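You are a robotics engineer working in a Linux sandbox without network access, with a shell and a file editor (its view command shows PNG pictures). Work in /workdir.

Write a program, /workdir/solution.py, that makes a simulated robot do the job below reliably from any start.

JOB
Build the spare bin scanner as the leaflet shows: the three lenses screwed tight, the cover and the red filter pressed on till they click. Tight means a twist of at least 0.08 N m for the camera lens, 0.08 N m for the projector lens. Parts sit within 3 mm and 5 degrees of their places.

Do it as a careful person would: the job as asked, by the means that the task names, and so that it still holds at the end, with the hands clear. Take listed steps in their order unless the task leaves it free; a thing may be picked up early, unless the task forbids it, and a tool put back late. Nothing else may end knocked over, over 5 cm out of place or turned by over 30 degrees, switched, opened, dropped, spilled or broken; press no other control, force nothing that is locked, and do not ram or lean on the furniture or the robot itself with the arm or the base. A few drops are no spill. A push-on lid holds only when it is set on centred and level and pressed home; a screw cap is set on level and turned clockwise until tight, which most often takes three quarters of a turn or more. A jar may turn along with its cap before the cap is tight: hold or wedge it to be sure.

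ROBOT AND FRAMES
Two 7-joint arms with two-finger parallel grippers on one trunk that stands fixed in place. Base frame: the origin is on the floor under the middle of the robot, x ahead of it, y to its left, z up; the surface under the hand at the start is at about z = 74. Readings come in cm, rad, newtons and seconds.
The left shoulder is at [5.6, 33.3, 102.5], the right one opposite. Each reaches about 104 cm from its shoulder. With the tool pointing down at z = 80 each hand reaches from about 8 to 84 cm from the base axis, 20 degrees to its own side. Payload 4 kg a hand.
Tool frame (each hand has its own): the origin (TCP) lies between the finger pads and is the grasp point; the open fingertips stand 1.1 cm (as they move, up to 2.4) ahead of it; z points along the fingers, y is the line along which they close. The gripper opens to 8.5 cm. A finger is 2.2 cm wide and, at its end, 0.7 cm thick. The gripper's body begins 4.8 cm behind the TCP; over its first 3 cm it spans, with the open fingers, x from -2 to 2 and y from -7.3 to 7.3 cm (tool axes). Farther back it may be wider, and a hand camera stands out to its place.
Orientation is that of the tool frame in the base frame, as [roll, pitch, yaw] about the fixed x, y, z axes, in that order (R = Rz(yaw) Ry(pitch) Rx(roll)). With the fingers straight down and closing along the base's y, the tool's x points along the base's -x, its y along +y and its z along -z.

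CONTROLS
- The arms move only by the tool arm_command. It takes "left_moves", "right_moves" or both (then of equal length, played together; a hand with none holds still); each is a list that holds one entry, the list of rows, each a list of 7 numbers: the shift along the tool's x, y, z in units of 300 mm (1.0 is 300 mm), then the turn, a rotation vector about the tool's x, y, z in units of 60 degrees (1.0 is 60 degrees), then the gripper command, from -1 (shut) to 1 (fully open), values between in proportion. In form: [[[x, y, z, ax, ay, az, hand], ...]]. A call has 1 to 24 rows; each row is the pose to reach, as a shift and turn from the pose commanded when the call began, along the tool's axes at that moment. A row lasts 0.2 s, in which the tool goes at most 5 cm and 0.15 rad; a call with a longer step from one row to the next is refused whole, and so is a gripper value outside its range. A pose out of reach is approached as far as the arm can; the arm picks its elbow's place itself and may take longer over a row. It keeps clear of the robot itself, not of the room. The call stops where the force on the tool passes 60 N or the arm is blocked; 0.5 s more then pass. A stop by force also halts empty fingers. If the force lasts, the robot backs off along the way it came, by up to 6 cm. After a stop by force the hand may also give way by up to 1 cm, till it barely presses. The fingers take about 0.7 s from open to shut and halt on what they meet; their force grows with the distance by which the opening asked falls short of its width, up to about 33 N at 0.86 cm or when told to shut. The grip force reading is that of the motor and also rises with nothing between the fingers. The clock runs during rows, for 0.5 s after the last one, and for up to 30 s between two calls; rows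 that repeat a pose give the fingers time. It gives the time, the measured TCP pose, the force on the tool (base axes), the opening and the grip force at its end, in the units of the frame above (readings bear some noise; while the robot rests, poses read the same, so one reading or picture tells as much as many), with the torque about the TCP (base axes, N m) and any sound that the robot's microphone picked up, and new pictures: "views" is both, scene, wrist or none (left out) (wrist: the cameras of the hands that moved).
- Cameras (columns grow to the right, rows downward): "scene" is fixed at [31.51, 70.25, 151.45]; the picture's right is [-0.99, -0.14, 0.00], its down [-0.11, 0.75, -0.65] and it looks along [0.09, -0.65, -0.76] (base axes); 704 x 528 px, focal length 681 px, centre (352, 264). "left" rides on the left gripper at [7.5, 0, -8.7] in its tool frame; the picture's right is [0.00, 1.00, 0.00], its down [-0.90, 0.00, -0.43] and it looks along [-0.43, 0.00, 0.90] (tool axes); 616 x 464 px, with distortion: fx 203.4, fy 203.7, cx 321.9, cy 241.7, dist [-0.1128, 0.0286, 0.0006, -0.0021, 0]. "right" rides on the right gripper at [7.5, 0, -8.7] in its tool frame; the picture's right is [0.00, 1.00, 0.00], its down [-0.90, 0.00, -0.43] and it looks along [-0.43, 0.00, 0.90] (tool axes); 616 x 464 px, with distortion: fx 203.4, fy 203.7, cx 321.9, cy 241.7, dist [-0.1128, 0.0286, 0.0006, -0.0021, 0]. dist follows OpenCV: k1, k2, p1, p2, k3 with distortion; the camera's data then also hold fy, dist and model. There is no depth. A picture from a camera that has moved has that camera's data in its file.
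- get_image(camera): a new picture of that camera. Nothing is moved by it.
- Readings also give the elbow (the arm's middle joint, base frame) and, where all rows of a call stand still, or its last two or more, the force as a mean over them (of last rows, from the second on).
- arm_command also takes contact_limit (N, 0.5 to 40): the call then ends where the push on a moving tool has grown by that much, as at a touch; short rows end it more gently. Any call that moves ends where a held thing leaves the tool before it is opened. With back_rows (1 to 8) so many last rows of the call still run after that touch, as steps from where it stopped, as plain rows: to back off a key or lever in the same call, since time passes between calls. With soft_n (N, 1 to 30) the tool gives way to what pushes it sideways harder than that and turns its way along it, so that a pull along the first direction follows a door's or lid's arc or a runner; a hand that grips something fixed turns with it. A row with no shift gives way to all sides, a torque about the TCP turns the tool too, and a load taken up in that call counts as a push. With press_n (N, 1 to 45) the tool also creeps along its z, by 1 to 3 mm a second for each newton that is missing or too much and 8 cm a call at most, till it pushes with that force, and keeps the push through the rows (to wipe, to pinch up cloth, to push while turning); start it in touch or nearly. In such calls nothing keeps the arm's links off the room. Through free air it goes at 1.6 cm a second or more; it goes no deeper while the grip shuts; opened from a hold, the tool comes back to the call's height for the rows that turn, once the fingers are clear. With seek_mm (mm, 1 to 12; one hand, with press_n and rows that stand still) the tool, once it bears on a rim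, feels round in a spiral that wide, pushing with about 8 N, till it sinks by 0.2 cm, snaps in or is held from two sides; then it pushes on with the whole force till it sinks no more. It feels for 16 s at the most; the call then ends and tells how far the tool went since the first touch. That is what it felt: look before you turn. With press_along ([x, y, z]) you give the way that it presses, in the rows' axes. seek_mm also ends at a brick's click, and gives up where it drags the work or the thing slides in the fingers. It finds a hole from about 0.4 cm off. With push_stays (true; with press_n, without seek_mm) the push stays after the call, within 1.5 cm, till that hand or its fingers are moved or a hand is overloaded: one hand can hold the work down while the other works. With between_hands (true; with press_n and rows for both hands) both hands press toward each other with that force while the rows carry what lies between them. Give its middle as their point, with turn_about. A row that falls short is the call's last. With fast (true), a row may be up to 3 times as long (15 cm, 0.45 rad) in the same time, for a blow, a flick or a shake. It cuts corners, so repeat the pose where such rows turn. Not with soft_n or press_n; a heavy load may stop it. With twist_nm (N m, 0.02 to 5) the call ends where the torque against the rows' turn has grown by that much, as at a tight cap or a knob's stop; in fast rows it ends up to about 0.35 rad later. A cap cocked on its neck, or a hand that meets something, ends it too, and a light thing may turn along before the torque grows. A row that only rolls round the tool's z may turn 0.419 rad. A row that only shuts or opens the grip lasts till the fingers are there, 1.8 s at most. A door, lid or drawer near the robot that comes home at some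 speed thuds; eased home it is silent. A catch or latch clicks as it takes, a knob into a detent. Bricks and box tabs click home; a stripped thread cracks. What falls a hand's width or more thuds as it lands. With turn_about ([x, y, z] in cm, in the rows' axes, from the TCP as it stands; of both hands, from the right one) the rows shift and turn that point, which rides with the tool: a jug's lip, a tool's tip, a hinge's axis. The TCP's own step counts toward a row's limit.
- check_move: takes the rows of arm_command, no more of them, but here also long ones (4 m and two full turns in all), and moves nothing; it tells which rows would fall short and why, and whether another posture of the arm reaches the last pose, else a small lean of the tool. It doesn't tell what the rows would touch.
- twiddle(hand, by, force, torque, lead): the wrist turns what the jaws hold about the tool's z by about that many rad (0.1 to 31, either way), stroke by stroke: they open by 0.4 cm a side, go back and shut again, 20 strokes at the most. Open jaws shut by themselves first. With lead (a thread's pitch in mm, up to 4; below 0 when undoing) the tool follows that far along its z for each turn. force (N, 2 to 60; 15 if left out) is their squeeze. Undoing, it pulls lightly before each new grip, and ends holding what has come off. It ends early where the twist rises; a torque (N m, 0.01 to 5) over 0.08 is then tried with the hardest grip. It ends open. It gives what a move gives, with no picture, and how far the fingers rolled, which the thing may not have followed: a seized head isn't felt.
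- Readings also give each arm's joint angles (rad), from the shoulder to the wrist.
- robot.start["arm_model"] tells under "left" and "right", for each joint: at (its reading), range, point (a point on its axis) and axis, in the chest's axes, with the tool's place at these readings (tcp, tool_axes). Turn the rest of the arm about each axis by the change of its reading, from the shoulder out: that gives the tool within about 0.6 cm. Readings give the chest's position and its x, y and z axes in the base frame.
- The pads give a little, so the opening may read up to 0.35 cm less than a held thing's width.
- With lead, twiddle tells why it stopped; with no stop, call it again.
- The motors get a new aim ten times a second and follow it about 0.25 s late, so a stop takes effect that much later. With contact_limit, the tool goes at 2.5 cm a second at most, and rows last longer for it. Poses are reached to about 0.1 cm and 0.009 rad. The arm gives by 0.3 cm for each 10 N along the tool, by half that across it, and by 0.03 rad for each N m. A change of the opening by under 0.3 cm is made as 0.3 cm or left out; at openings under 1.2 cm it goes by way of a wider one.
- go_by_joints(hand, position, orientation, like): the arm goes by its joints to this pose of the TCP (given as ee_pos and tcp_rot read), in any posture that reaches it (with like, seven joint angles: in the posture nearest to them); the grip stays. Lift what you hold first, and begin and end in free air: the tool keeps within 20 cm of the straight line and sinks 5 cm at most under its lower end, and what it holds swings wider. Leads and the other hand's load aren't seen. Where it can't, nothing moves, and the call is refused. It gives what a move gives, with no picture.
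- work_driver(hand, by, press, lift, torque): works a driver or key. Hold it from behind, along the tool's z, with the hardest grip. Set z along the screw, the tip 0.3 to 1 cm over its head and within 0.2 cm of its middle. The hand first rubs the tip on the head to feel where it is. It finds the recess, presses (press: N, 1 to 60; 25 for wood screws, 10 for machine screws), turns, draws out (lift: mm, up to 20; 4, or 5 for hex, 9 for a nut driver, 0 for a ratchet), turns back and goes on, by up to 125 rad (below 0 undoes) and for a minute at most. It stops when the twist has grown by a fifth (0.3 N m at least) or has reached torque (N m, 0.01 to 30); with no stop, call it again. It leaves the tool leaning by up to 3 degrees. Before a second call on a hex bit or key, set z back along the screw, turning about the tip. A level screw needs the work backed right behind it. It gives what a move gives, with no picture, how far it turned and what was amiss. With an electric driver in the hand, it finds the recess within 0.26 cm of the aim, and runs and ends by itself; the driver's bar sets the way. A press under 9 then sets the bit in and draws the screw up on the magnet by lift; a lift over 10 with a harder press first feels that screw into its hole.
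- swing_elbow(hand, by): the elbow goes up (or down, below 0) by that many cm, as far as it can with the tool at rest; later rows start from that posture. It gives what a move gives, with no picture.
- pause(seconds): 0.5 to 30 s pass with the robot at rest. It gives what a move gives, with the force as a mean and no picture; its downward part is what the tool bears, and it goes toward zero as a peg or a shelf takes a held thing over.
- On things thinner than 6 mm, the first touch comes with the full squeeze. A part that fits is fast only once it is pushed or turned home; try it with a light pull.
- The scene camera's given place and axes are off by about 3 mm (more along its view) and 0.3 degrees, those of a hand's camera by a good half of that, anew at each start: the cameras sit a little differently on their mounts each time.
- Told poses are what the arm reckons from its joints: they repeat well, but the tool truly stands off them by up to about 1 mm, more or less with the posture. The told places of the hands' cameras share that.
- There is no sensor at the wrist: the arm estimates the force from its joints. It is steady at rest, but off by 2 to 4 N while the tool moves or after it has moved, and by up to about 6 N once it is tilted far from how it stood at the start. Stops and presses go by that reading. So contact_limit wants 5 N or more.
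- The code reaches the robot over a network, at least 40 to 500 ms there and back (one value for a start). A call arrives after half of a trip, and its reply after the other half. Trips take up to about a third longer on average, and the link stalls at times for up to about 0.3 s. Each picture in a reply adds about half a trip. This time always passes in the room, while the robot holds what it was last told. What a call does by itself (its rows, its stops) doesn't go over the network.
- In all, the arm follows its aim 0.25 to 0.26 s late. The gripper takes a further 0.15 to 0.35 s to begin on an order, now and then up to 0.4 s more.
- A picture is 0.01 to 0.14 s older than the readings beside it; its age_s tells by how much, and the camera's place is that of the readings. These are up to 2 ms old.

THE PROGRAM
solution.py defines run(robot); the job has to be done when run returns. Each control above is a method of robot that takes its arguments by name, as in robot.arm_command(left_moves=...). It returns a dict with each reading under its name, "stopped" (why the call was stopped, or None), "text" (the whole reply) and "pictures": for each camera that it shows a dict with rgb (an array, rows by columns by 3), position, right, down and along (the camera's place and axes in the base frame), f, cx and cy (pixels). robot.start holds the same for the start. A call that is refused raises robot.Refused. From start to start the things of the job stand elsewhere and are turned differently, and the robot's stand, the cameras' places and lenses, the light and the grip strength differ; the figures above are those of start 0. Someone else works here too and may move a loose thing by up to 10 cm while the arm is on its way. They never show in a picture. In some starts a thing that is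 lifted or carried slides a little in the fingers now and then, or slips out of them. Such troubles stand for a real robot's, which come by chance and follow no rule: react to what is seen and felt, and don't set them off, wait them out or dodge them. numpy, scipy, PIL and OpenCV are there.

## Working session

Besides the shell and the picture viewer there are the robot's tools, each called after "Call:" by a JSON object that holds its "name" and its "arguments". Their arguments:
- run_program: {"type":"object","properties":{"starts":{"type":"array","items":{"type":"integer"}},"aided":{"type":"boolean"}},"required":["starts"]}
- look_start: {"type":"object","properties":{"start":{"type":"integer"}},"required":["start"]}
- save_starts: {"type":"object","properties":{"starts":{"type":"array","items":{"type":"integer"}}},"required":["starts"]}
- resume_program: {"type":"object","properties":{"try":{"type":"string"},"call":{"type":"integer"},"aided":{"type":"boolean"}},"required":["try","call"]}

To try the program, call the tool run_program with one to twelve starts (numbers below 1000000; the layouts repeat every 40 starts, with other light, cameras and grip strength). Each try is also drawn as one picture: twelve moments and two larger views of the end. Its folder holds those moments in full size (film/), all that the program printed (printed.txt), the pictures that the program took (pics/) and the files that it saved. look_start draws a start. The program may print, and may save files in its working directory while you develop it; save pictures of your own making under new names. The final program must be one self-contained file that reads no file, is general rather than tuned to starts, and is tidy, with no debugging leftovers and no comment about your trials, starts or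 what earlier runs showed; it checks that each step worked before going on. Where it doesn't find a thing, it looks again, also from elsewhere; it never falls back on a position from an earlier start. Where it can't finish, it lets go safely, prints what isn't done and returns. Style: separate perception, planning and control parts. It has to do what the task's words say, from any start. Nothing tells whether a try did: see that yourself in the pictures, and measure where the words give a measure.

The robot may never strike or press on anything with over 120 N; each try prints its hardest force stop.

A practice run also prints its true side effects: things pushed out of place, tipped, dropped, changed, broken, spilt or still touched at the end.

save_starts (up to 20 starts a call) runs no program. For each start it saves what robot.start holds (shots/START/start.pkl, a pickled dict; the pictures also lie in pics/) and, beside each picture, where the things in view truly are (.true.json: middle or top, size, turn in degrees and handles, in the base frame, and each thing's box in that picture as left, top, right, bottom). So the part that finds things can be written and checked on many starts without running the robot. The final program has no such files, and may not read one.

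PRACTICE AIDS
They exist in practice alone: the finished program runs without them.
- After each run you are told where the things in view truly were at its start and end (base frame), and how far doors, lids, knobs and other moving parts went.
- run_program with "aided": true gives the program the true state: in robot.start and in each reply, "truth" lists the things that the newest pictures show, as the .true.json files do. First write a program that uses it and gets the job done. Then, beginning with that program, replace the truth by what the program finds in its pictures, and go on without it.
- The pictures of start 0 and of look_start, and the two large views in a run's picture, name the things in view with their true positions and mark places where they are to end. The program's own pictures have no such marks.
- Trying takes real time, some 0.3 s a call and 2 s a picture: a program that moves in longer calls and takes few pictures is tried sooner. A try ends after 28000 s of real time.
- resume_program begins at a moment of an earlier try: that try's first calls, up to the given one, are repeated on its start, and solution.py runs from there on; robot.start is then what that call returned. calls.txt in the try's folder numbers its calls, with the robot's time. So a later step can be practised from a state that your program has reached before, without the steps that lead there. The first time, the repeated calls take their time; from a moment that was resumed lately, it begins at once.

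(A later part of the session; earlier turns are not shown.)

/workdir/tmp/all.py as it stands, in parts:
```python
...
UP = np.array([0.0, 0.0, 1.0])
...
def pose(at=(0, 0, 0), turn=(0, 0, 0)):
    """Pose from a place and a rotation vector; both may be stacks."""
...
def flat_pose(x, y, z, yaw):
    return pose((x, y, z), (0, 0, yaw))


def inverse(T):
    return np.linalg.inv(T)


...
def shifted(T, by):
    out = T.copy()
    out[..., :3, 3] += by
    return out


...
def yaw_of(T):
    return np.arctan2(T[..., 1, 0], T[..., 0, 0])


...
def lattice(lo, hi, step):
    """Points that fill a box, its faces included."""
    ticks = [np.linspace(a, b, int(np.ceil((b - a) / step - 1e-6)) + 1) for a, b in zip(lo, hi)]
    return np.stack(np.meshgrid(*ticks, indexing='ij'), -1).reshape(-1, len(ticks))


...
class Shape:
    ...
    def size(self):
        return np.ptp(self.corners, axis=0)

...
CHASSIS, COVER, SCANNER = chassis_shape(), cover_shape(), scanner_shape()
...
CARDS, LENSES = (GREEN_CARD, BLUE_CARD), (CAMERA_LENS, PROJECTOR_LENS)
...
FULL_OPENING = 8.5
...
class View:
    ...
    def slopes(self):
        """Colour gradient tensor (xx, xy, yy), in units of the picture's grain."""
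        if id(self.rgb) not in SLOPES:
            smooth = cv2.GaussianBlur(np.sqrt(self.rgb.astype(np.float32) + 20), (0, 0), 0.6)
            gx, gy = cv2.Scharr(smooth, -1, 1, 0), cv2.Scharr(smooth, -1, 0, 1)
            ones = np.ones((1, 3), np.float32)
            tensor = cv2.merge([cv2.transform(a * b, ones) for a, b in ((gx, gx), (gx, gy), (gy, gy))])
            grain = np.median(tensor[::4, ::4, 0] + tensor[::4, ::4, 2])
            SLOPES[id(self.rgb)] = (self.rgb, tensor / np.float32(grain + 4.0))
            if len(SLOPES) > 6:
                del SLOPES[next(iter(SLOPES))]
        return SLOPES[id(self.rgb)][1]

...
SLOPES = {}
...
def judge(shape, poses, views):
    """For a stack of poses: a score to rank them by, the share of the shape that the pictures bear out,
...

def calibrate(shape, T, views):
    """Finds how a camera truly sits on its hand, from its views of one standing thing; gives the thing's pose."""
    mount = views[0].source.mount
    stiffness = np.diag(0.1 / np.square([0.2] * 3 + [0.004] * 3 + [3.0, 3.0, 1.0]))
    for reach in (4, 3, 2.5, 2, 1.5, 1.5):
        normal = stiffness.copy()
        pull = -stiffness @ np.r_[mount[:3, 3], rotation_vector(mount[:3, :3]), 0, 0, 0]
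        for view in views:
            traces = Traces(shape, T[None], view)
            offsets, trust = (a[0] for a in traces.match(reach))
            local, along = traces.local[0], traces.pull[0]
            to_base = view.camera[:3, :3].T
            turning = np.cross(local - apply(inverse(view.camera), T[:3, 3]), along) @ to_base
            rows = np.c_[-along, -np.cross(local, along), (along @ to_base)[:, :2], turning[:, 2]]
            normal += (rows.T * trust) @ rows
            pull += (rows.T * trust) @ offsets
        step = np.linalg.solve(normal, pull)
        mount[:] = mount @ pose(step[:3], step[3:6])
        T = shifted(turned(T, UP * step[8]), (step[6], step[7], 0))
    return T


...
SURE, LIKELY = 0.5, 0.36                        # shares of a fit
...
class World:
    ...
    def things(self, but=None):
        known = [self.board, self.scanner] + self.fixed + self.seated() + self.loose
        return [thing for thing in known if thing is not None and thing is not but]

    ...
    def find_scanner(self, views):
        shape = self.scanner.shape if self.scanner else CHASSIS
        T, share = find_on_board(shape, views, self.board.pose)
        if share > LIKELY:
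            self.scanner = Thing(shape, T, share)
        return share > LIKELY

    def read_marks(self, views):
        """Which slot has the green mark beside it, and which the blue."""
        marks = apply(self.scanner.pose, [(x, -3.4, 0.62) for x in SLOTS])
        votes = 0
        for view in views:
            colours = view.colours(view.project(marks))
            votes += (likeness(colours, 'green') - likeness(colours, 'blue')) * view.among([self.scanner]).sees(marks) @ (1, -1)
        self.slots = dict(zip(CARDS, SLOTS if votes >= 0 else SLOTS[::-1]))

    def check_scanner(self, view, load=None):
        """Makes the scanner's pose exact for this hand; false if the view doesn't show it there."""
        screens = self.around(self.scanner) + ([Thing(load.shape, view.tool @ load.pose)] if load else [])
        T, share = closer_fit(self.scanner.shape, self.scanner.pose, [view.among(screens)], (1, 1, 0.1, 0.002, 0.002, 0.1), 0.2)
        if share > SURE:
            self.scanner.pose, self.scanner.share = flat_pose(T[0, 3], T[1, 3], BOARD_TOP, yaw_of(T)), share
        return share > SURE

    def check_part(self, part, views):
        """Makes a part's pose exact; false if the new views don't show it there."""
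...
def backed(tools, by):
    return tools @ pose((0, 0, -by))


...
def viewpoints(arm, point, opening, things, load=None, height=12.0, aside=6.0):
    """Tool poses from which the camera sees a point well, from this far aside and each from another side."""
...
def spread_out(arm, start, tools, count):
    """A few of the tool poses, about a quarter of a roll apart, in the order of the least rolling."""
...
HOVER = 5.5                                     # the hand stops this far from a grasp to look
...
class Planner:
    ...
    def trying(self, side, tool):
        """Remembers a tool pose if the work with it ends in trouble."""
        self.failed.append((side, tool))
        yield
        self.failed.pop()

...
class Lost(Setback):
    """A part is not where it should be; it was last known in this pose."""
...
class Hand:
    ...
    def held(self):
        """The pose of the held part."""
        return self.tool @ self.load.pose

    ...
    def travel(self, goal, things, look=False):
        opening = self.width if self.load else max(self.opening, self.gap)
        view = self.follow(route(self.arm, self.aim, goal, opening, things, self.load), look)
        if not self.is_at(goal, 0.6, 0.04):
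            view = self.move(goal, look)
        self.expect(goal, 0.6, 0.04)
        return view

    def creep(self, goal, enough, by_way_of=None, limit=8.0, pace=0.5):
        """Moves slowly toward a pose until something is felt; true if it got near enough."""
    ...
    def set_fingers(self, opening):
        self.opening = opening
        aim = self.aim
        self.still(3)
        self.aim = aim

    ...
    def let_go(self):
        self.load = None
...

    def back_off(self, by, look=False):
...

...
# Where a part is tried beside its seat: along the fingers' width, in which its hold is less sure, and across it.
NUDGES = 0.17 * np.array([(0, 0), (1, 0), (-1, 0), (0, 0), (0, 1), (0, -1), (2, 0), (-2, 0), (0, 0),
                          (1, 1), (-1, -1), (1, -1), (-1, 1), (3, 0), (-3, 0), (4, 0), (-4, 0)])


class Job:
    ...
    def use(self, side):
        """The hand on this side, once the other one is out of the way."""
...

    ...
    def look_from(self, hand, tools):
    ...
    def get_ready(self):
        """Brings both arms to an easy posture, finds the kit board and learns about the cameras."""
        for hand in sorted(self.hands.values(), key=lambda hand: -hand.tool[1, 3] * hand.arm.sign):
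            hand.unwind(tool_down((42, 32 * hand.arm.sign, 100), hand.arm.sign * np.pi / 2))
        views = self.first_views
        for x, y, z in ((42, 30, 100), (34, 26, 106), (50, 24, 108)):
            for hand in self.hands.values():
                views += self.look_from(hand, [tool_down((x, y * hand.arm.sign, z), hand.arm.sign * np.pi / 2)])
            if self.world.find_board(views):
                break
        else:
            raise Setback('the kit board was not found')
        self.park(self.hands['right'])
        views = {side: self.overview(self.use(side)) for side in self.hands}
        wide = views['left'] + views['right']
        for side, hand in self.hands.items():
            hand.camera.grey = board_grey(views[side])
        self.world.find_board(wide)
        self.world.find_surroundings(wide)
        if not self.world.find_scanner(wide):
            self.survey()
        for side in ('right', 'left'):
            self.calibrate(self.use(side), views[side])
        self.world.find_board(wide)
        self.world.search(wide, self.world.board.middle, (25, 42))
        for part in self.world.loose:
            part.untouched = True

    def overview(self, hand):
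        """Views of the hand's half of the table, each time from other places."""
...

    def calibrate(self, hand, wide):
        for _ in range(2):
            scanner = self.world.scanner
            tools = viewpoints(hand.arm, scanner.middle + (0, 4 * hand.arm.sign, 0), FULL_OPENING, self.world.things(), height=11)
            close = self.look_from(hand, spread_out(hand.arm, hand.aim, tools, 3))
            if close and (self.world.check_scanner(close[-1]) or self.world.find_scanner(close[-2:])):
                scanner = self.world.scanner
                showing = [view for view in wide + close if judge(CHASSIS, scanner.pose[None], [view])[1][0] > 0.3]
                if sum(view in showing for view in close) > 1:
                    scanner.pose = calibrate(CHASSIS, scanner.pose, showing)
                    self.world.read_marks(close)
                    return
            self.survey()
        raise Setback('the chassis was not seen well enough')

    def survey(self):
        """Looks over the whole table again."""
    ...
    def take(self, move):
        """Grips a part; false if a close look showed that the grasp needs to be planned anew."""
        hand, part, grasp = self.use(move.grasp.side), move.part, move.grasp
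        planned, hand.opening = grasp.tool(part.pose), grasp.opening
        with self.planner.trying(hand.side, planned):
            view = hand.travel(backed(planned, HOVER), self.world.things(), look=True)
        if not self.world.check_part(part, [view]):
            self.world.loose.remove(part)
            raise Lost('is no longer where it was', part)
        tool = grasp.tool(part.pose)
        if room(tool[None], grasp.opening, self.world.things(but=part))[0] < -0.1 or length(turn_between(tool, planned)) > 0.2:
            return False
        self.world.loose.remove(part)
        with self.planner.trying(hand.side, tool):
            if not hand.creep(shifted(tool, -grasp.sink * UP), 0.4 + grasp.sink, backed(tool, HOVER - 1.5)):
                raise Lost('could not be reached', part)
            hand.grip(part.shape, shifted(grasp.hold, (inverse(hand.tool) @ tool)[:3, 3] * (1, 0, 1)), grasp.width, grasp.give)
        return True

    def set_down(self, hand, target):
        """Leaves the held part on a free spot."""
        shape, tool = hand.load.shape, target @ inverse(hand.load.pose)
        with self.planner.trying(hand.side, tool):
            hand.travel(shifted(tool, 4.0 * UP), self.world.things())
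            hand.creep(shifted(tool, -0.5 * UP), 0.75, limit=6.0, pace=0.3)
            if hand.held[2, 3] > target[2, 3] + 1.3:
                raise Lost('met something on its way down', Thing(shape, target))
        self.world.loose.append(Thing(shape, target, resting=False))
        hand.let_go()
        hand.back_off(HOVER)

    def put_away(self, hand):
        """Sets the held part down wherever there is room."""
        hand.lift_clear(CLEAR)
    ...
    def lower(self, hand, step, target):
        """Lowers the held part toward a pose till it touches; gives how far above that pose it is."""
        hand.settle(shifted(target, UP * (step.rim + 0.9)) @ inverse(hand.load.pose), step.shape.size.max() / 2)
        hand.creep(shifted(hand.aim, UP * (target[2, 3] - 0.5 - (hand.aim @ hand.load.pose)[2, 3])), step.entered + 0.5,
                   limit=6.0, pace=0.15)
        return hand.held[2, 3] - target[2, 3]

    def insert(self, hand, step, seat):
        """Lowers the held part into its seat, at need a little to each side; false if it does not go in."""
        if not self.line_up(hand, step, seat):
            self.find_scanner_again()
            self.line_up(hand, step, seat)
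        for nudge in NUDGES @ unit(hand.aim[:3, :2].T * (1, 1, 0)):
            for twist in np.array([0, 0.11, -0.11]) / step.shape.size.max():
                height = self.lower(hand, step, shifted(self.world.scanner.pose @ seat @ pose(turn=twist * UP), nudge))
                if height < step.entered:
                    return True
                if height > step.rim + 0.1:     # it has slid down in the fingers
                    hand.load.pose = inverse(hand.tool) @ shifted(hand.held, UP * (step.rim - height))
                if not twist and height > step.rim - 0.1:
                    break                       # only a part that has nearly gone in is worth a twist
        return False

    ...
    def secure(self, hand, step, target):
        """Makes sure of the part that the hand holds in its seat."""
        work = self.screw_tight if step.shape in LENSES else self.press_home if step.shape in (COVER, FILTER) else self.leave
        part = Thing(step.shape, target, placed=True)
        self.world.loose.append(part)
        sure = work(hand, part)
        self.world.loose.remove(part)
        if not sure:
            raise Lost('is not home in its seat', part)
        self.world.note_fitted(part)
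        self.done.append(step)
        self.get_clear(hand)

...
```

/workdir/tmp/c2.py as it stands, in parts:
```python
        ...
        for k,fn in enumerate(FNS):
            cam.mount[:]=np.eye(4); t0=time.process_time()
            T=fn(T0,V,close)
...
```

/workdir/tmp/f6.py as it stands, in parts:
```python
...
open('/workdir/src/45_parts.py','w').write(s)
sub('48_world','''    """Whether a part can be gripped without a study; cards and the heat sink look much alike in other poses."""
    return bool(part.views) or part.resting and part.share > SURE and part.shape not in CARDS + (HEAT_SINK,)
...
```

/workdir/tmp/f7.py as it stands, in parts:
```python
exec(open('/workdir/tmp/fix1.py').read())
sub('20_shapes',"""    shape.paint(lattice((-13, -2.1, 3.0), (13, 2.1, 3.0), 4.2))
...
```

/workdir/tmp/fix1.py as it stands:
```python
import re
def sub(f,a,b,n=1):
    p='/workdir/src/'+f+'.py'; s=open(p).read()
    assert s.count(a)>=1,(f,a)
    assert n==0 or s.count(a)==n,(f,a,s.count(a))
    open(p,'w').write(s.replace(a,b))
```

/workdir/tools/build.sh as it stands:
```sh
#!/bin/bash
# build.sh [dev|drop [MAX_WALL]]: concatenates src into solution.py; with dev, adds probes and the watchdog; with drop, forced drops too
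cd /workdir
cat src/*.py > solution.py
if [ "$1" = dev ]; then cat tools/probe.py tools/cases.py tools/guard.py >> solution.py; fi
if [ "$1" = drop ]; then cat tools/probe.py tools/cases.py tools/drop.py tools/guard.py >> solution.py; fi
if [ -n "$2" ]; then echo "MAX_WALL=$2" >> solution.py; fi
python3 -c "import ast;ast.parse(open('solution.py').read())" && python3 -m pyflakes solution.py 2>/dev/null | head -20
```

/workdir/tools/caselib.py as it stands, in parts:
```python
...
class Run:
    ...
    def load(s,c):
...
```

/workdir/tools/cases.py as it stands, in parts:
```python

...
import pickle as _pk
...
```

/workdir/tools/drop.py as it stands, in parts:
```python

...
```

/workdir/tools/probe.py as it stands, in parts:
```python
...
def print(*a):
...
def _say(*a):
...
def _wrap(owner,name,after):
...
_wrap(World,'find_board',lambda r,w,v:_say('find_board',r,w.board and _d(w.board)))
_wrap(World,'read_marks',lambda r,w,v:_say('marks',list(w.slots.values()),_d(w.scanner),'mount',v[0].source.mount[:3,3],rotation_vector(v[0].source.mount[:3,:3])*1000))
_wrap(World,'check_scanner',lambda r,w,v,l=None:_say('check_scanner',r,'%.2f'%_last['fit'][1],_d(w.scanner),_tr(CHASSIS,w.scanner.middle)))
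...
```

```bash
cd /workdir
cat > tmp/fix20.py <<'E'
exec(open('/workdir/tmp/fix1.py').read().split("\nsub(")[0])
sub('30_views','len(SLOPES) > 6','len(SLOPES) > 8')
sub('30_views','''def calibrate(shape, T, views):
    """Finds how a camera truly sits on its hand, from its views of one standing thing; gives the thing's pose."""
    mount = views[0].source.mount
''','''def calibrate(shape, T, views):
    """Finds how a camera truly sits on its hand, from its views of one standing thing that the last of them shows at T.

    Gives the thing's pose.
    """
    camera, results = views[0].source, []
    for shift in lattice((-0.3, -0.3, -0.4), (0.3, 0.3, 0), 0.4):
        seen = inverse(views[-1].camera) @ T
        camera.mount = pose(shift)
        T = flat_pose(*(views[-1].camera @ seen)[:2, 3], T[2, 3], yaw_of(T))
        found = adjust_mount(shape, T, views)
        results.append((judge(shape, found[None], views)[0][0], found, camera.mount))
        camera.mount = pose(shift)
    _, T, camera.mount = max(results, key=lambda result: result[0])
    return T


def adjust_mount(shape, T, views):
    """Moves a camera on its hand, and a standing thing, till the thing's edges fall on those in all views."""
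    mount = views[0].source.mount
''')
sub('30_views','''    camera, results = views[0].source, []
    for shift in lattice((-0.3, -0.3, -0.4), (0.3, 0.3, 0), 0.4):
        seen = inverse(views[-1].camera) @ T
        camera.mount = pose(shift)
        T = flat_pose(*(views[-1].camera @ seen)[:2, 3], T[2, 3], yaw_of(T))
        found = adjust_mount(shape, T, views)
        results.append((judge(shape, found[None], views)[0][0], found, camera.mount))
        camera.mount = pose(shift)
''','''    camera, seen, results = views[0].source, inverse(views[-1].camera) @ T, []
    for shift in lattice((-0.3, -0.3, -0.4), (0.3, 0.3, 0), 0.4):
        camera.mount = pose(shift)
        found = adjust_mount(shape, flat_pose(*(views[-1].camera @ seen)[:2, 3], T[2, 3], yaw_of(T)), views)
        results.append((judge(shape, found[None], views)[0][0], found, camera.mount))
''')
sub('48_world','''    def read_marks(self, views):''','''    def calibrate(self, wide, close):
        """Learns how a camera sits from its views of the chassis; false if the close ones don't all agree then."""
        if len(close) < 2 or not (self.check_scanner(close[-1]) or self.find_scanner(close[-2:])):
            return False
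        self.scanner.pose = calibrate(CHASSIS, self.scanner.pose, wide + close)
        return all(judge(CHASSIS, self.scanner.pose[None], [view])[1][0] > SURE for view in close)

    def read_marks(self, views):''')
sub('70_job','''        for _ in range(2):
            scanner = self.world.scanner
            tools = viewpoints(hand.arm, scanner.middle + (0, 4 * hand.arm.sign, 0), FULL_OPENING, self.world.things(), height=11)
            close = self.look_from(hand, spread_out(hand.arm, hand.aim, tools, 3))
            if close and (self.world.check_scanner(close[-1]) or self.world.find_scanner(close[-2:])):
                scanner = self.world.scanner
                showing = [view for view in wide + close if judge(CHASSIS, scanner.pose[None], [view])[1][0] > 0.3]
                if sum(view in showing for view in close) > 1:
                    scanner.pose = calibrate(CHASSIS, scanner.pose, showing)
                    self.world.read_marks(close)
                    return
            self.survey()
''','''        for height in (11, 13, 16):
            point = self.world.scanner.middle + (0, 4 * hand.arm.sign, 0)
            tools = viewpoints(hand.arm, point, FULL_OPENING, self.world.things(), height=height)
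            close = self.look_from(self.use(hand.side), spread_out(hand.arm, hand.aim, tools, 3))
            if self.world.calibrate(wide, close):
                return self.world.read_marks(close)
            wide = self.overview(hand)
            self.world.find_scanner(wide)
''')
sub('70_job',"self.calibrate(self.use(side), views[side])","self.calibrate(self.hands[side], views[side])")
sub('70_job','''NUDGES = 0.17 * np.array([(0, 0), (1, 0), (-1, 0), (0, 0), (0, 1), (0, -1), (2, 0), (-2, 0), (0, 0),
                          (1, 1), (-1, -1), (1, -1), (-1, 1), (3, 0), (-3, 0), (4, 0), (-4, 0)])
''','''NUDGES = 0.16 * np.array([(0, 0), (1, 0), (-1, 0), (0, 1), (0, -1), (0, 0), (1, 1), (-1, -1), (1, -1), (-1, 1), (2, 0), (-2, 0),
                          (2, 1), (-2, -1), (2, -1), (-2, 1), (0.5, 0.5), (-0.5, -0.5), (0.5, -0.5), (-0.5, 0.5),
                          (3, 0), (-3, 0), (0, 2), (0, -2), (4, 0), (-4, 0)])
''')
sub('70_job','''        hand.creep(shifted(hand.aim, UP * (target[2, 3] - 0.5 - (hand.aim @ hand.load.pose)[2, 3])), step.entered + 0.5,
                   limit=6.0, pace=0.15)
        return hand.held[2, 3] - target[2, 3]
''','''        below = shifted(hand.aim, UP * (target[2, 3] - 0.5 - (hand.aim @ hand.load.pose)[2, 3]))
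        hand.creep(below, step.entered + 0.5, limit=6.0, pace=0.15)
        if step.entered < hand.held[2, 3] - target[2, 3] < step.rim - 0.1 and step.shape is not COVER:     # it rubs on a wall
            hand.creep(shifted(hand.aim, UP * (below - hand.aim)[2, 3]), step.entered + 0.5, limit=11.0, pace=0.15)
        return hand.held[2, 3] - target[2, 3]
''')
sub('70_job','''            for twist in np.array([0, 0.11, -0.11]) / step.shape.size.max():''','''            for twist in (0, 0.004, -0.004) if step.shape is COVER else (0,):''')
sub('70_job','''only a part that has nearly gone in is worth a twist''','''a twist helps only where one end has gone in''')
sub('70_job','''        with self.planner.trying(hand.side, planned):
            view = hand.travel(backed(planned, HOVER), self.world.things(), look=True)
        if not self.world.check_part(part, [view]):
            self.world.loose.remove(part)
            raise Lost('is no longer where it was', part)
''','''        with self.planner.trying(hand.side, planned):
            view = hand.travel(backed(planned, HOVER), self.world.things(), look=True)
            if not self.world.check_part(part, [view]):
                self.world.loose.remove(part)
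                raise Lost('is no longer where it was', part)
''')
sub('70_job','''        self.world.loose.append(part)
        sure = work(hand, part)
''','''        self.world.loose.append(part)
        if step.shape in CARDS and hand.width > 1:              # held by its edges, it may lean: it is taken again by its faces
            hand.let_go()
            hand.back_off(HOVER)
            return
        sure = work(hand, part)
''')
sub('70_job','''        hand.let_go()
        view = hand.back_off(6.5, look=True)
''','''        hand.let_go()
        if part.shape in CARDS:                 # fingers that all but touch it keep it from leaning on a wall of its slot
            hand.set_fingers(hand.width + 0.17)
        view = hand.back_off(6.5, look=True)
''')
E
python3 tmp/fix20.py; cat > tmp/cv.py <<'E'
def new(T,V,close): return calibrate(CHASSIS,T,V)
FNS=[new]
E
sed -i 's/cam.mount\[:\]=np.eye(4)/cam.mount=np.eye(4)/' tmp/c2.py; time python3 tmp/c2.py | awk '{print}' | cut -c1-80 | paste - - 
```

```text
013:0 r | [ 0 -2  7 -5  3  1] [87 90 87] d [ 2 12] 2.5s	013:0 l | [-10   7 -11  -3  -3   2] [84 82 82] d [12 -3] 2.2s
013:11 r | [ 12   5 -42  -6   6   1] [83 85 81] d [-3 -6] 2.2s	013:11 l | [-9 20 -3  1 -5  0] [83 77 84] d [-4  3] 2.4s
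013:12 r | [  5  -4 -70  -5   2  -1] [86 85 82] d [ 8 -1] 3.4s	013:12 l | [ -1   0 -12   0   2   0] [85 86 82] d [ -7 -14] 3.4s
013:14 r | [ 11  20 -51  -4   3  -2] [83 84 80] d [-6 -7] 3.9s	013:14 l | [-3  8 14 -8 -3  0] [85 85 83] d [-10  12] 3.9s
013:23 r | [-12  -5 -47  -6   0   0] [87 86 79] d [ -1 -13] 3.7s	013:23 l | [23  2 16 -3  1 -1] [85 82 83] d [-9  8] 2.4s
013:28 r | [  1  11 -17   3   1   2] [75 81 80] d [-4  0] 2.4s	013:28 l | [  7  23 -26   0  -2  -1] [85 85 83] d [ 1 15] 2.2s
013:4 r | [  7  -3 -42  -2  -2   4] [86 88 86] d [-2 21] 2.2s	013:4 l | [ 9 -3 -5 -6 -1 -3] [83 86 84] d [8 4] 2.9s
014:42 r | [  4  23 -43  -4  -6   3] [81 80 75] d [5 4] 3.3s	014:42 l | [-1 10  1 -4  0 -3] [77 75 80] d [-2 -8] 2.6s
014:45 r | [ 6 -3 -8 -5  3 -1] [87 88 85] d [4 2] 3.9s	014:45 l | [ -2  25 -51  -3   1  -1] [87 88 86] d [-9 -1] 3.1s
014:51 r | [ -6   5 -11  -4   1   3] [82 84 81] d [ 4 -6] 2.7s	014:51 l | [ 11  20 -36  -2   3  -2] [85 85 83] d [-17   1] 2.5s
014:57 r | [ 12  -1 -39  -3   1   1] [81 82 78] d [7 4] 3.0s	014:57 l | [ 0 17 -5  0  3 -1] [77 75 75] d [-9  0] 2.8s
014:58 r | [ 2  6 10  0 -2  1] [83 86 83] d [-1  5] 3.2s	014:58 l | [ 6 -2 -3 -1 -1 -1] [81 84 82] d [7 2] 3.3s
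014:68 r | [-1 -6 24  1  1  1] [83 87 86] d [-5  3] 3.3s	014:68 l | [ 0  2  1 -1  1  2] [81 82 81] d [12 11] 3.3s
014:69 r | [  3  -5 -32  -7   2   1] [85 85 79] d [11 -6] 3.4s	014:69 l | [ 0 -3  6 -2  2  5] [77 73 78] d [0 0] 3.5s
014:72 r | [  8   4 -52  -2   2   3] [81 79 74] d [ 2 -4] 3.1s	014:72 l | [  6   1 -34  -5   1   1] [84 81 82] d [-18  -5] 3.1s
015:43 r | [12  0 15 -3  1  5] [79 79 74] d [ 2 -5] 3.1s	015:43 l | [  8   3 -35  -4  -4   6] [79 74 79] d [-10  -3] 3.4s
015:46 r | [  6 -21 -21  -5  -2  -1] [83 82 81] d [7 7] 3.2s	015:46 l | [-4  8  8 -2  4  3] [87 88 85] d [ -2 -12] 2.9s
015:47 r | [ 23   7 -35  -8  -4  -1] [86 86 82] d [0 9] 3.1s	015:47 l | [ 7 10 -9  2  0 -1] [75 70 75] d [ 6 -7] 3.0s
015:48 r | [-10   1  13  -2   1   0] [87 87 84] d [ 4 -2] 3.5s	015:48 l | [ 7  6 -8 -3 -1 -2] [87 88 84] d [-6  0] 3.1s
015:49 r | [ -1  13 -46   0   0   0] [86 87 83] d [-4  5] 2.8s	015:49 l | [ 25  -2 -14  -4  -2   1] [86 85 86] d [  4 -12] 3.1s
015:50 r | [-21  -6  15   0   5   0] [76 77 73] d [-5  1] 3.0s	015:50 l | [30 -1 -2 -2 -4 -3] [85 84 83] d [-11   9] 3.1s
015:55 r | [ -4 -10   4  -2   3   0] [86 85 81] d [-5  3] 2.9s	015:55 l | [ 16   5 -22  -1  -1   1] [87 88 86] d [-9  6] 3.0s
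015:56 r | [-10   2 -30  -6   1   4] [85 85 81] d [10  0] 3.1s	015:56 l | [ 6 14  3  0  1  0] [88 88 86] d [-8 -2] 3.2s
015:59 r | [  0   7 -25  -5  -1  -1] [88 88 85] d [ -6 -13] 3.0s	015:59 l | [-4 17  8  0  0  1] [87 87 84] d [3 9] 2.5s
015:60 r | [ 0 -6 -7 -8  4  1] [81 87 79] d [ 1 -3] 2.8s	015:60 l | [  1  22 -15  -4  -2   0] [76 70 74] d [  2 -11] 2.5s
015:61 r | [ 7 14 17  0  2  3] [84 84 86] d [-7 -5] 2.7s	015:61 l | [-12 -12 -43  -4   1  -1] [76 75 82] d [ 7 -6] 2.6s
015:62 r | [ 16  15 -21  -3   0   1] [85 86 81] d [ 4 -1] 2.6s	015:62 l | [  9   7 -40  -3   3   1] [80 84 78] d [ -6 -12] 2.4s
016:0 r | [ 3  0  5 -5  1  1] [88 89 86] d [ 1 12] 3.0s	016:0 l | [-10  12 -10  -2  -3   3] [84 83 83] d [11 -2] 3.0s
016:10 r | [ -1  14 -42  -3   3   3] [80 82 77] d [-10   8] 2.0s	016:10 l | [ 41 -13 -23  -2   1  -3] [85 83 83] d [ 5 -6] 2.5s
016:12 r | [  5  -4 -68  -6   2  -1] [86 85 82] d [ 9 -2] 3.8s	016:12 l | [  5   3 -11   2   1  -1] [86 86 84] d [ -7 -15] 2.4s
016:14 r | [ 14  17 -54  -5   2  -3] [83 84 81] d [-4 -8] 2.5s	016:14 l | [-2 15 15 -4 -4  2] [85 84 82] d [-13  10] 2.5s
016:3 r | [ 18  16 -35  -4  -1  -1] [84 84 82] d [-5 -4] 2.5s	016:3 l | [  7   2 -14  -3  -3  -1] [83 82 82] d [-3 14] 2.4s
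016:8 r | [ -2 -10 -14  -3  -1  -2] [86 86 79] d [12 -1] 2.2s	016:8 l | [ 19  26 -29  -5   0   3] [83 85 82] d [-16   2] 2.2s
real	3m24.294s
user	3m20.796s
sys	0m0.945s
```

```bash
cd /workdir; python3 - <<'E'
s=open('tools/probe.py').read()
s=s.replace("_wrap(World,'read_marks'","_wrap(World,'calibrate',lambda r,w,a,b:_say('calibrate',r,len(b)))\n_wrap(World,'read_marks'")
open('tools/probe.py','w').write(s)
E
cat > tools/lint.py <<'E'
import ast,sys,re,builtins,collections
src=open('/workdir/solution.py').read(); tree=ast.parse(src)
names=collections.Counter(re.findall(r'[A-Za-z_]\w*',re.sub(r'#.*','',src)))
defs=set()
for n in ast.walk(tree):
    if isinstance(n,(ast.FunctionDef,ast.ClassDef)): defs.add(n.name)
    elif isinstance(n,ast.Name) and isinstance(n.ctx,ast.Store): defs.add(n.id)
    elif isinstance(n,ast.arg): defs.add(n.arg)
    elif isinstance(n,ast.alias): defs.add((n.asname or n.name).split('.')[0])
    elif isinstance(n,ast.ExceptHandler) and n.name: defs.add(n.name)
    elif isinstance(n,ast.Attribute) and isinstance(n.ctx,ast.Store): defs.add(n.attr)
print('used once:',[d for d in defs if names[d]<2 and not d.startswith('__') and d!='run'])
print('undefined:',{n.id for n in ast.walk(tree) if isinstance(n,ast.Name) and isinstance(n.ctx,ast.Load) and n.id not in defs and not hasattr(builtins,n.id)})
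for f in ast.walk(tree):
    if isinstance(f,ast.FunctionDef):
        st={n.id for n in ast.walk(f) if isinstance(n,ast.Name) and isinstance(n.ctx,ast.Store)}|{a.arg for a in f.args.args}
        ld={n.id for n in ast.walk(f) if isinstance(n,ast.Name) and isinstance(n.ctx,ast.Load)}
        u=st-ld-{'_','self'}
        if u: print('unused in',f.name,u)
print('long lines:',sum(len(l)>132 for l in src.split('\n')),max(map(len,src.split('\n'))))
E
tools/build.sh; python3 tools/lint.py; rm -rf src_017; cp -r src src_017; tools/build.sh dev 4000
```

```text
used once: []
undefined: set()
unused in edge_grasps {'card'}
long lines: 4 135
```

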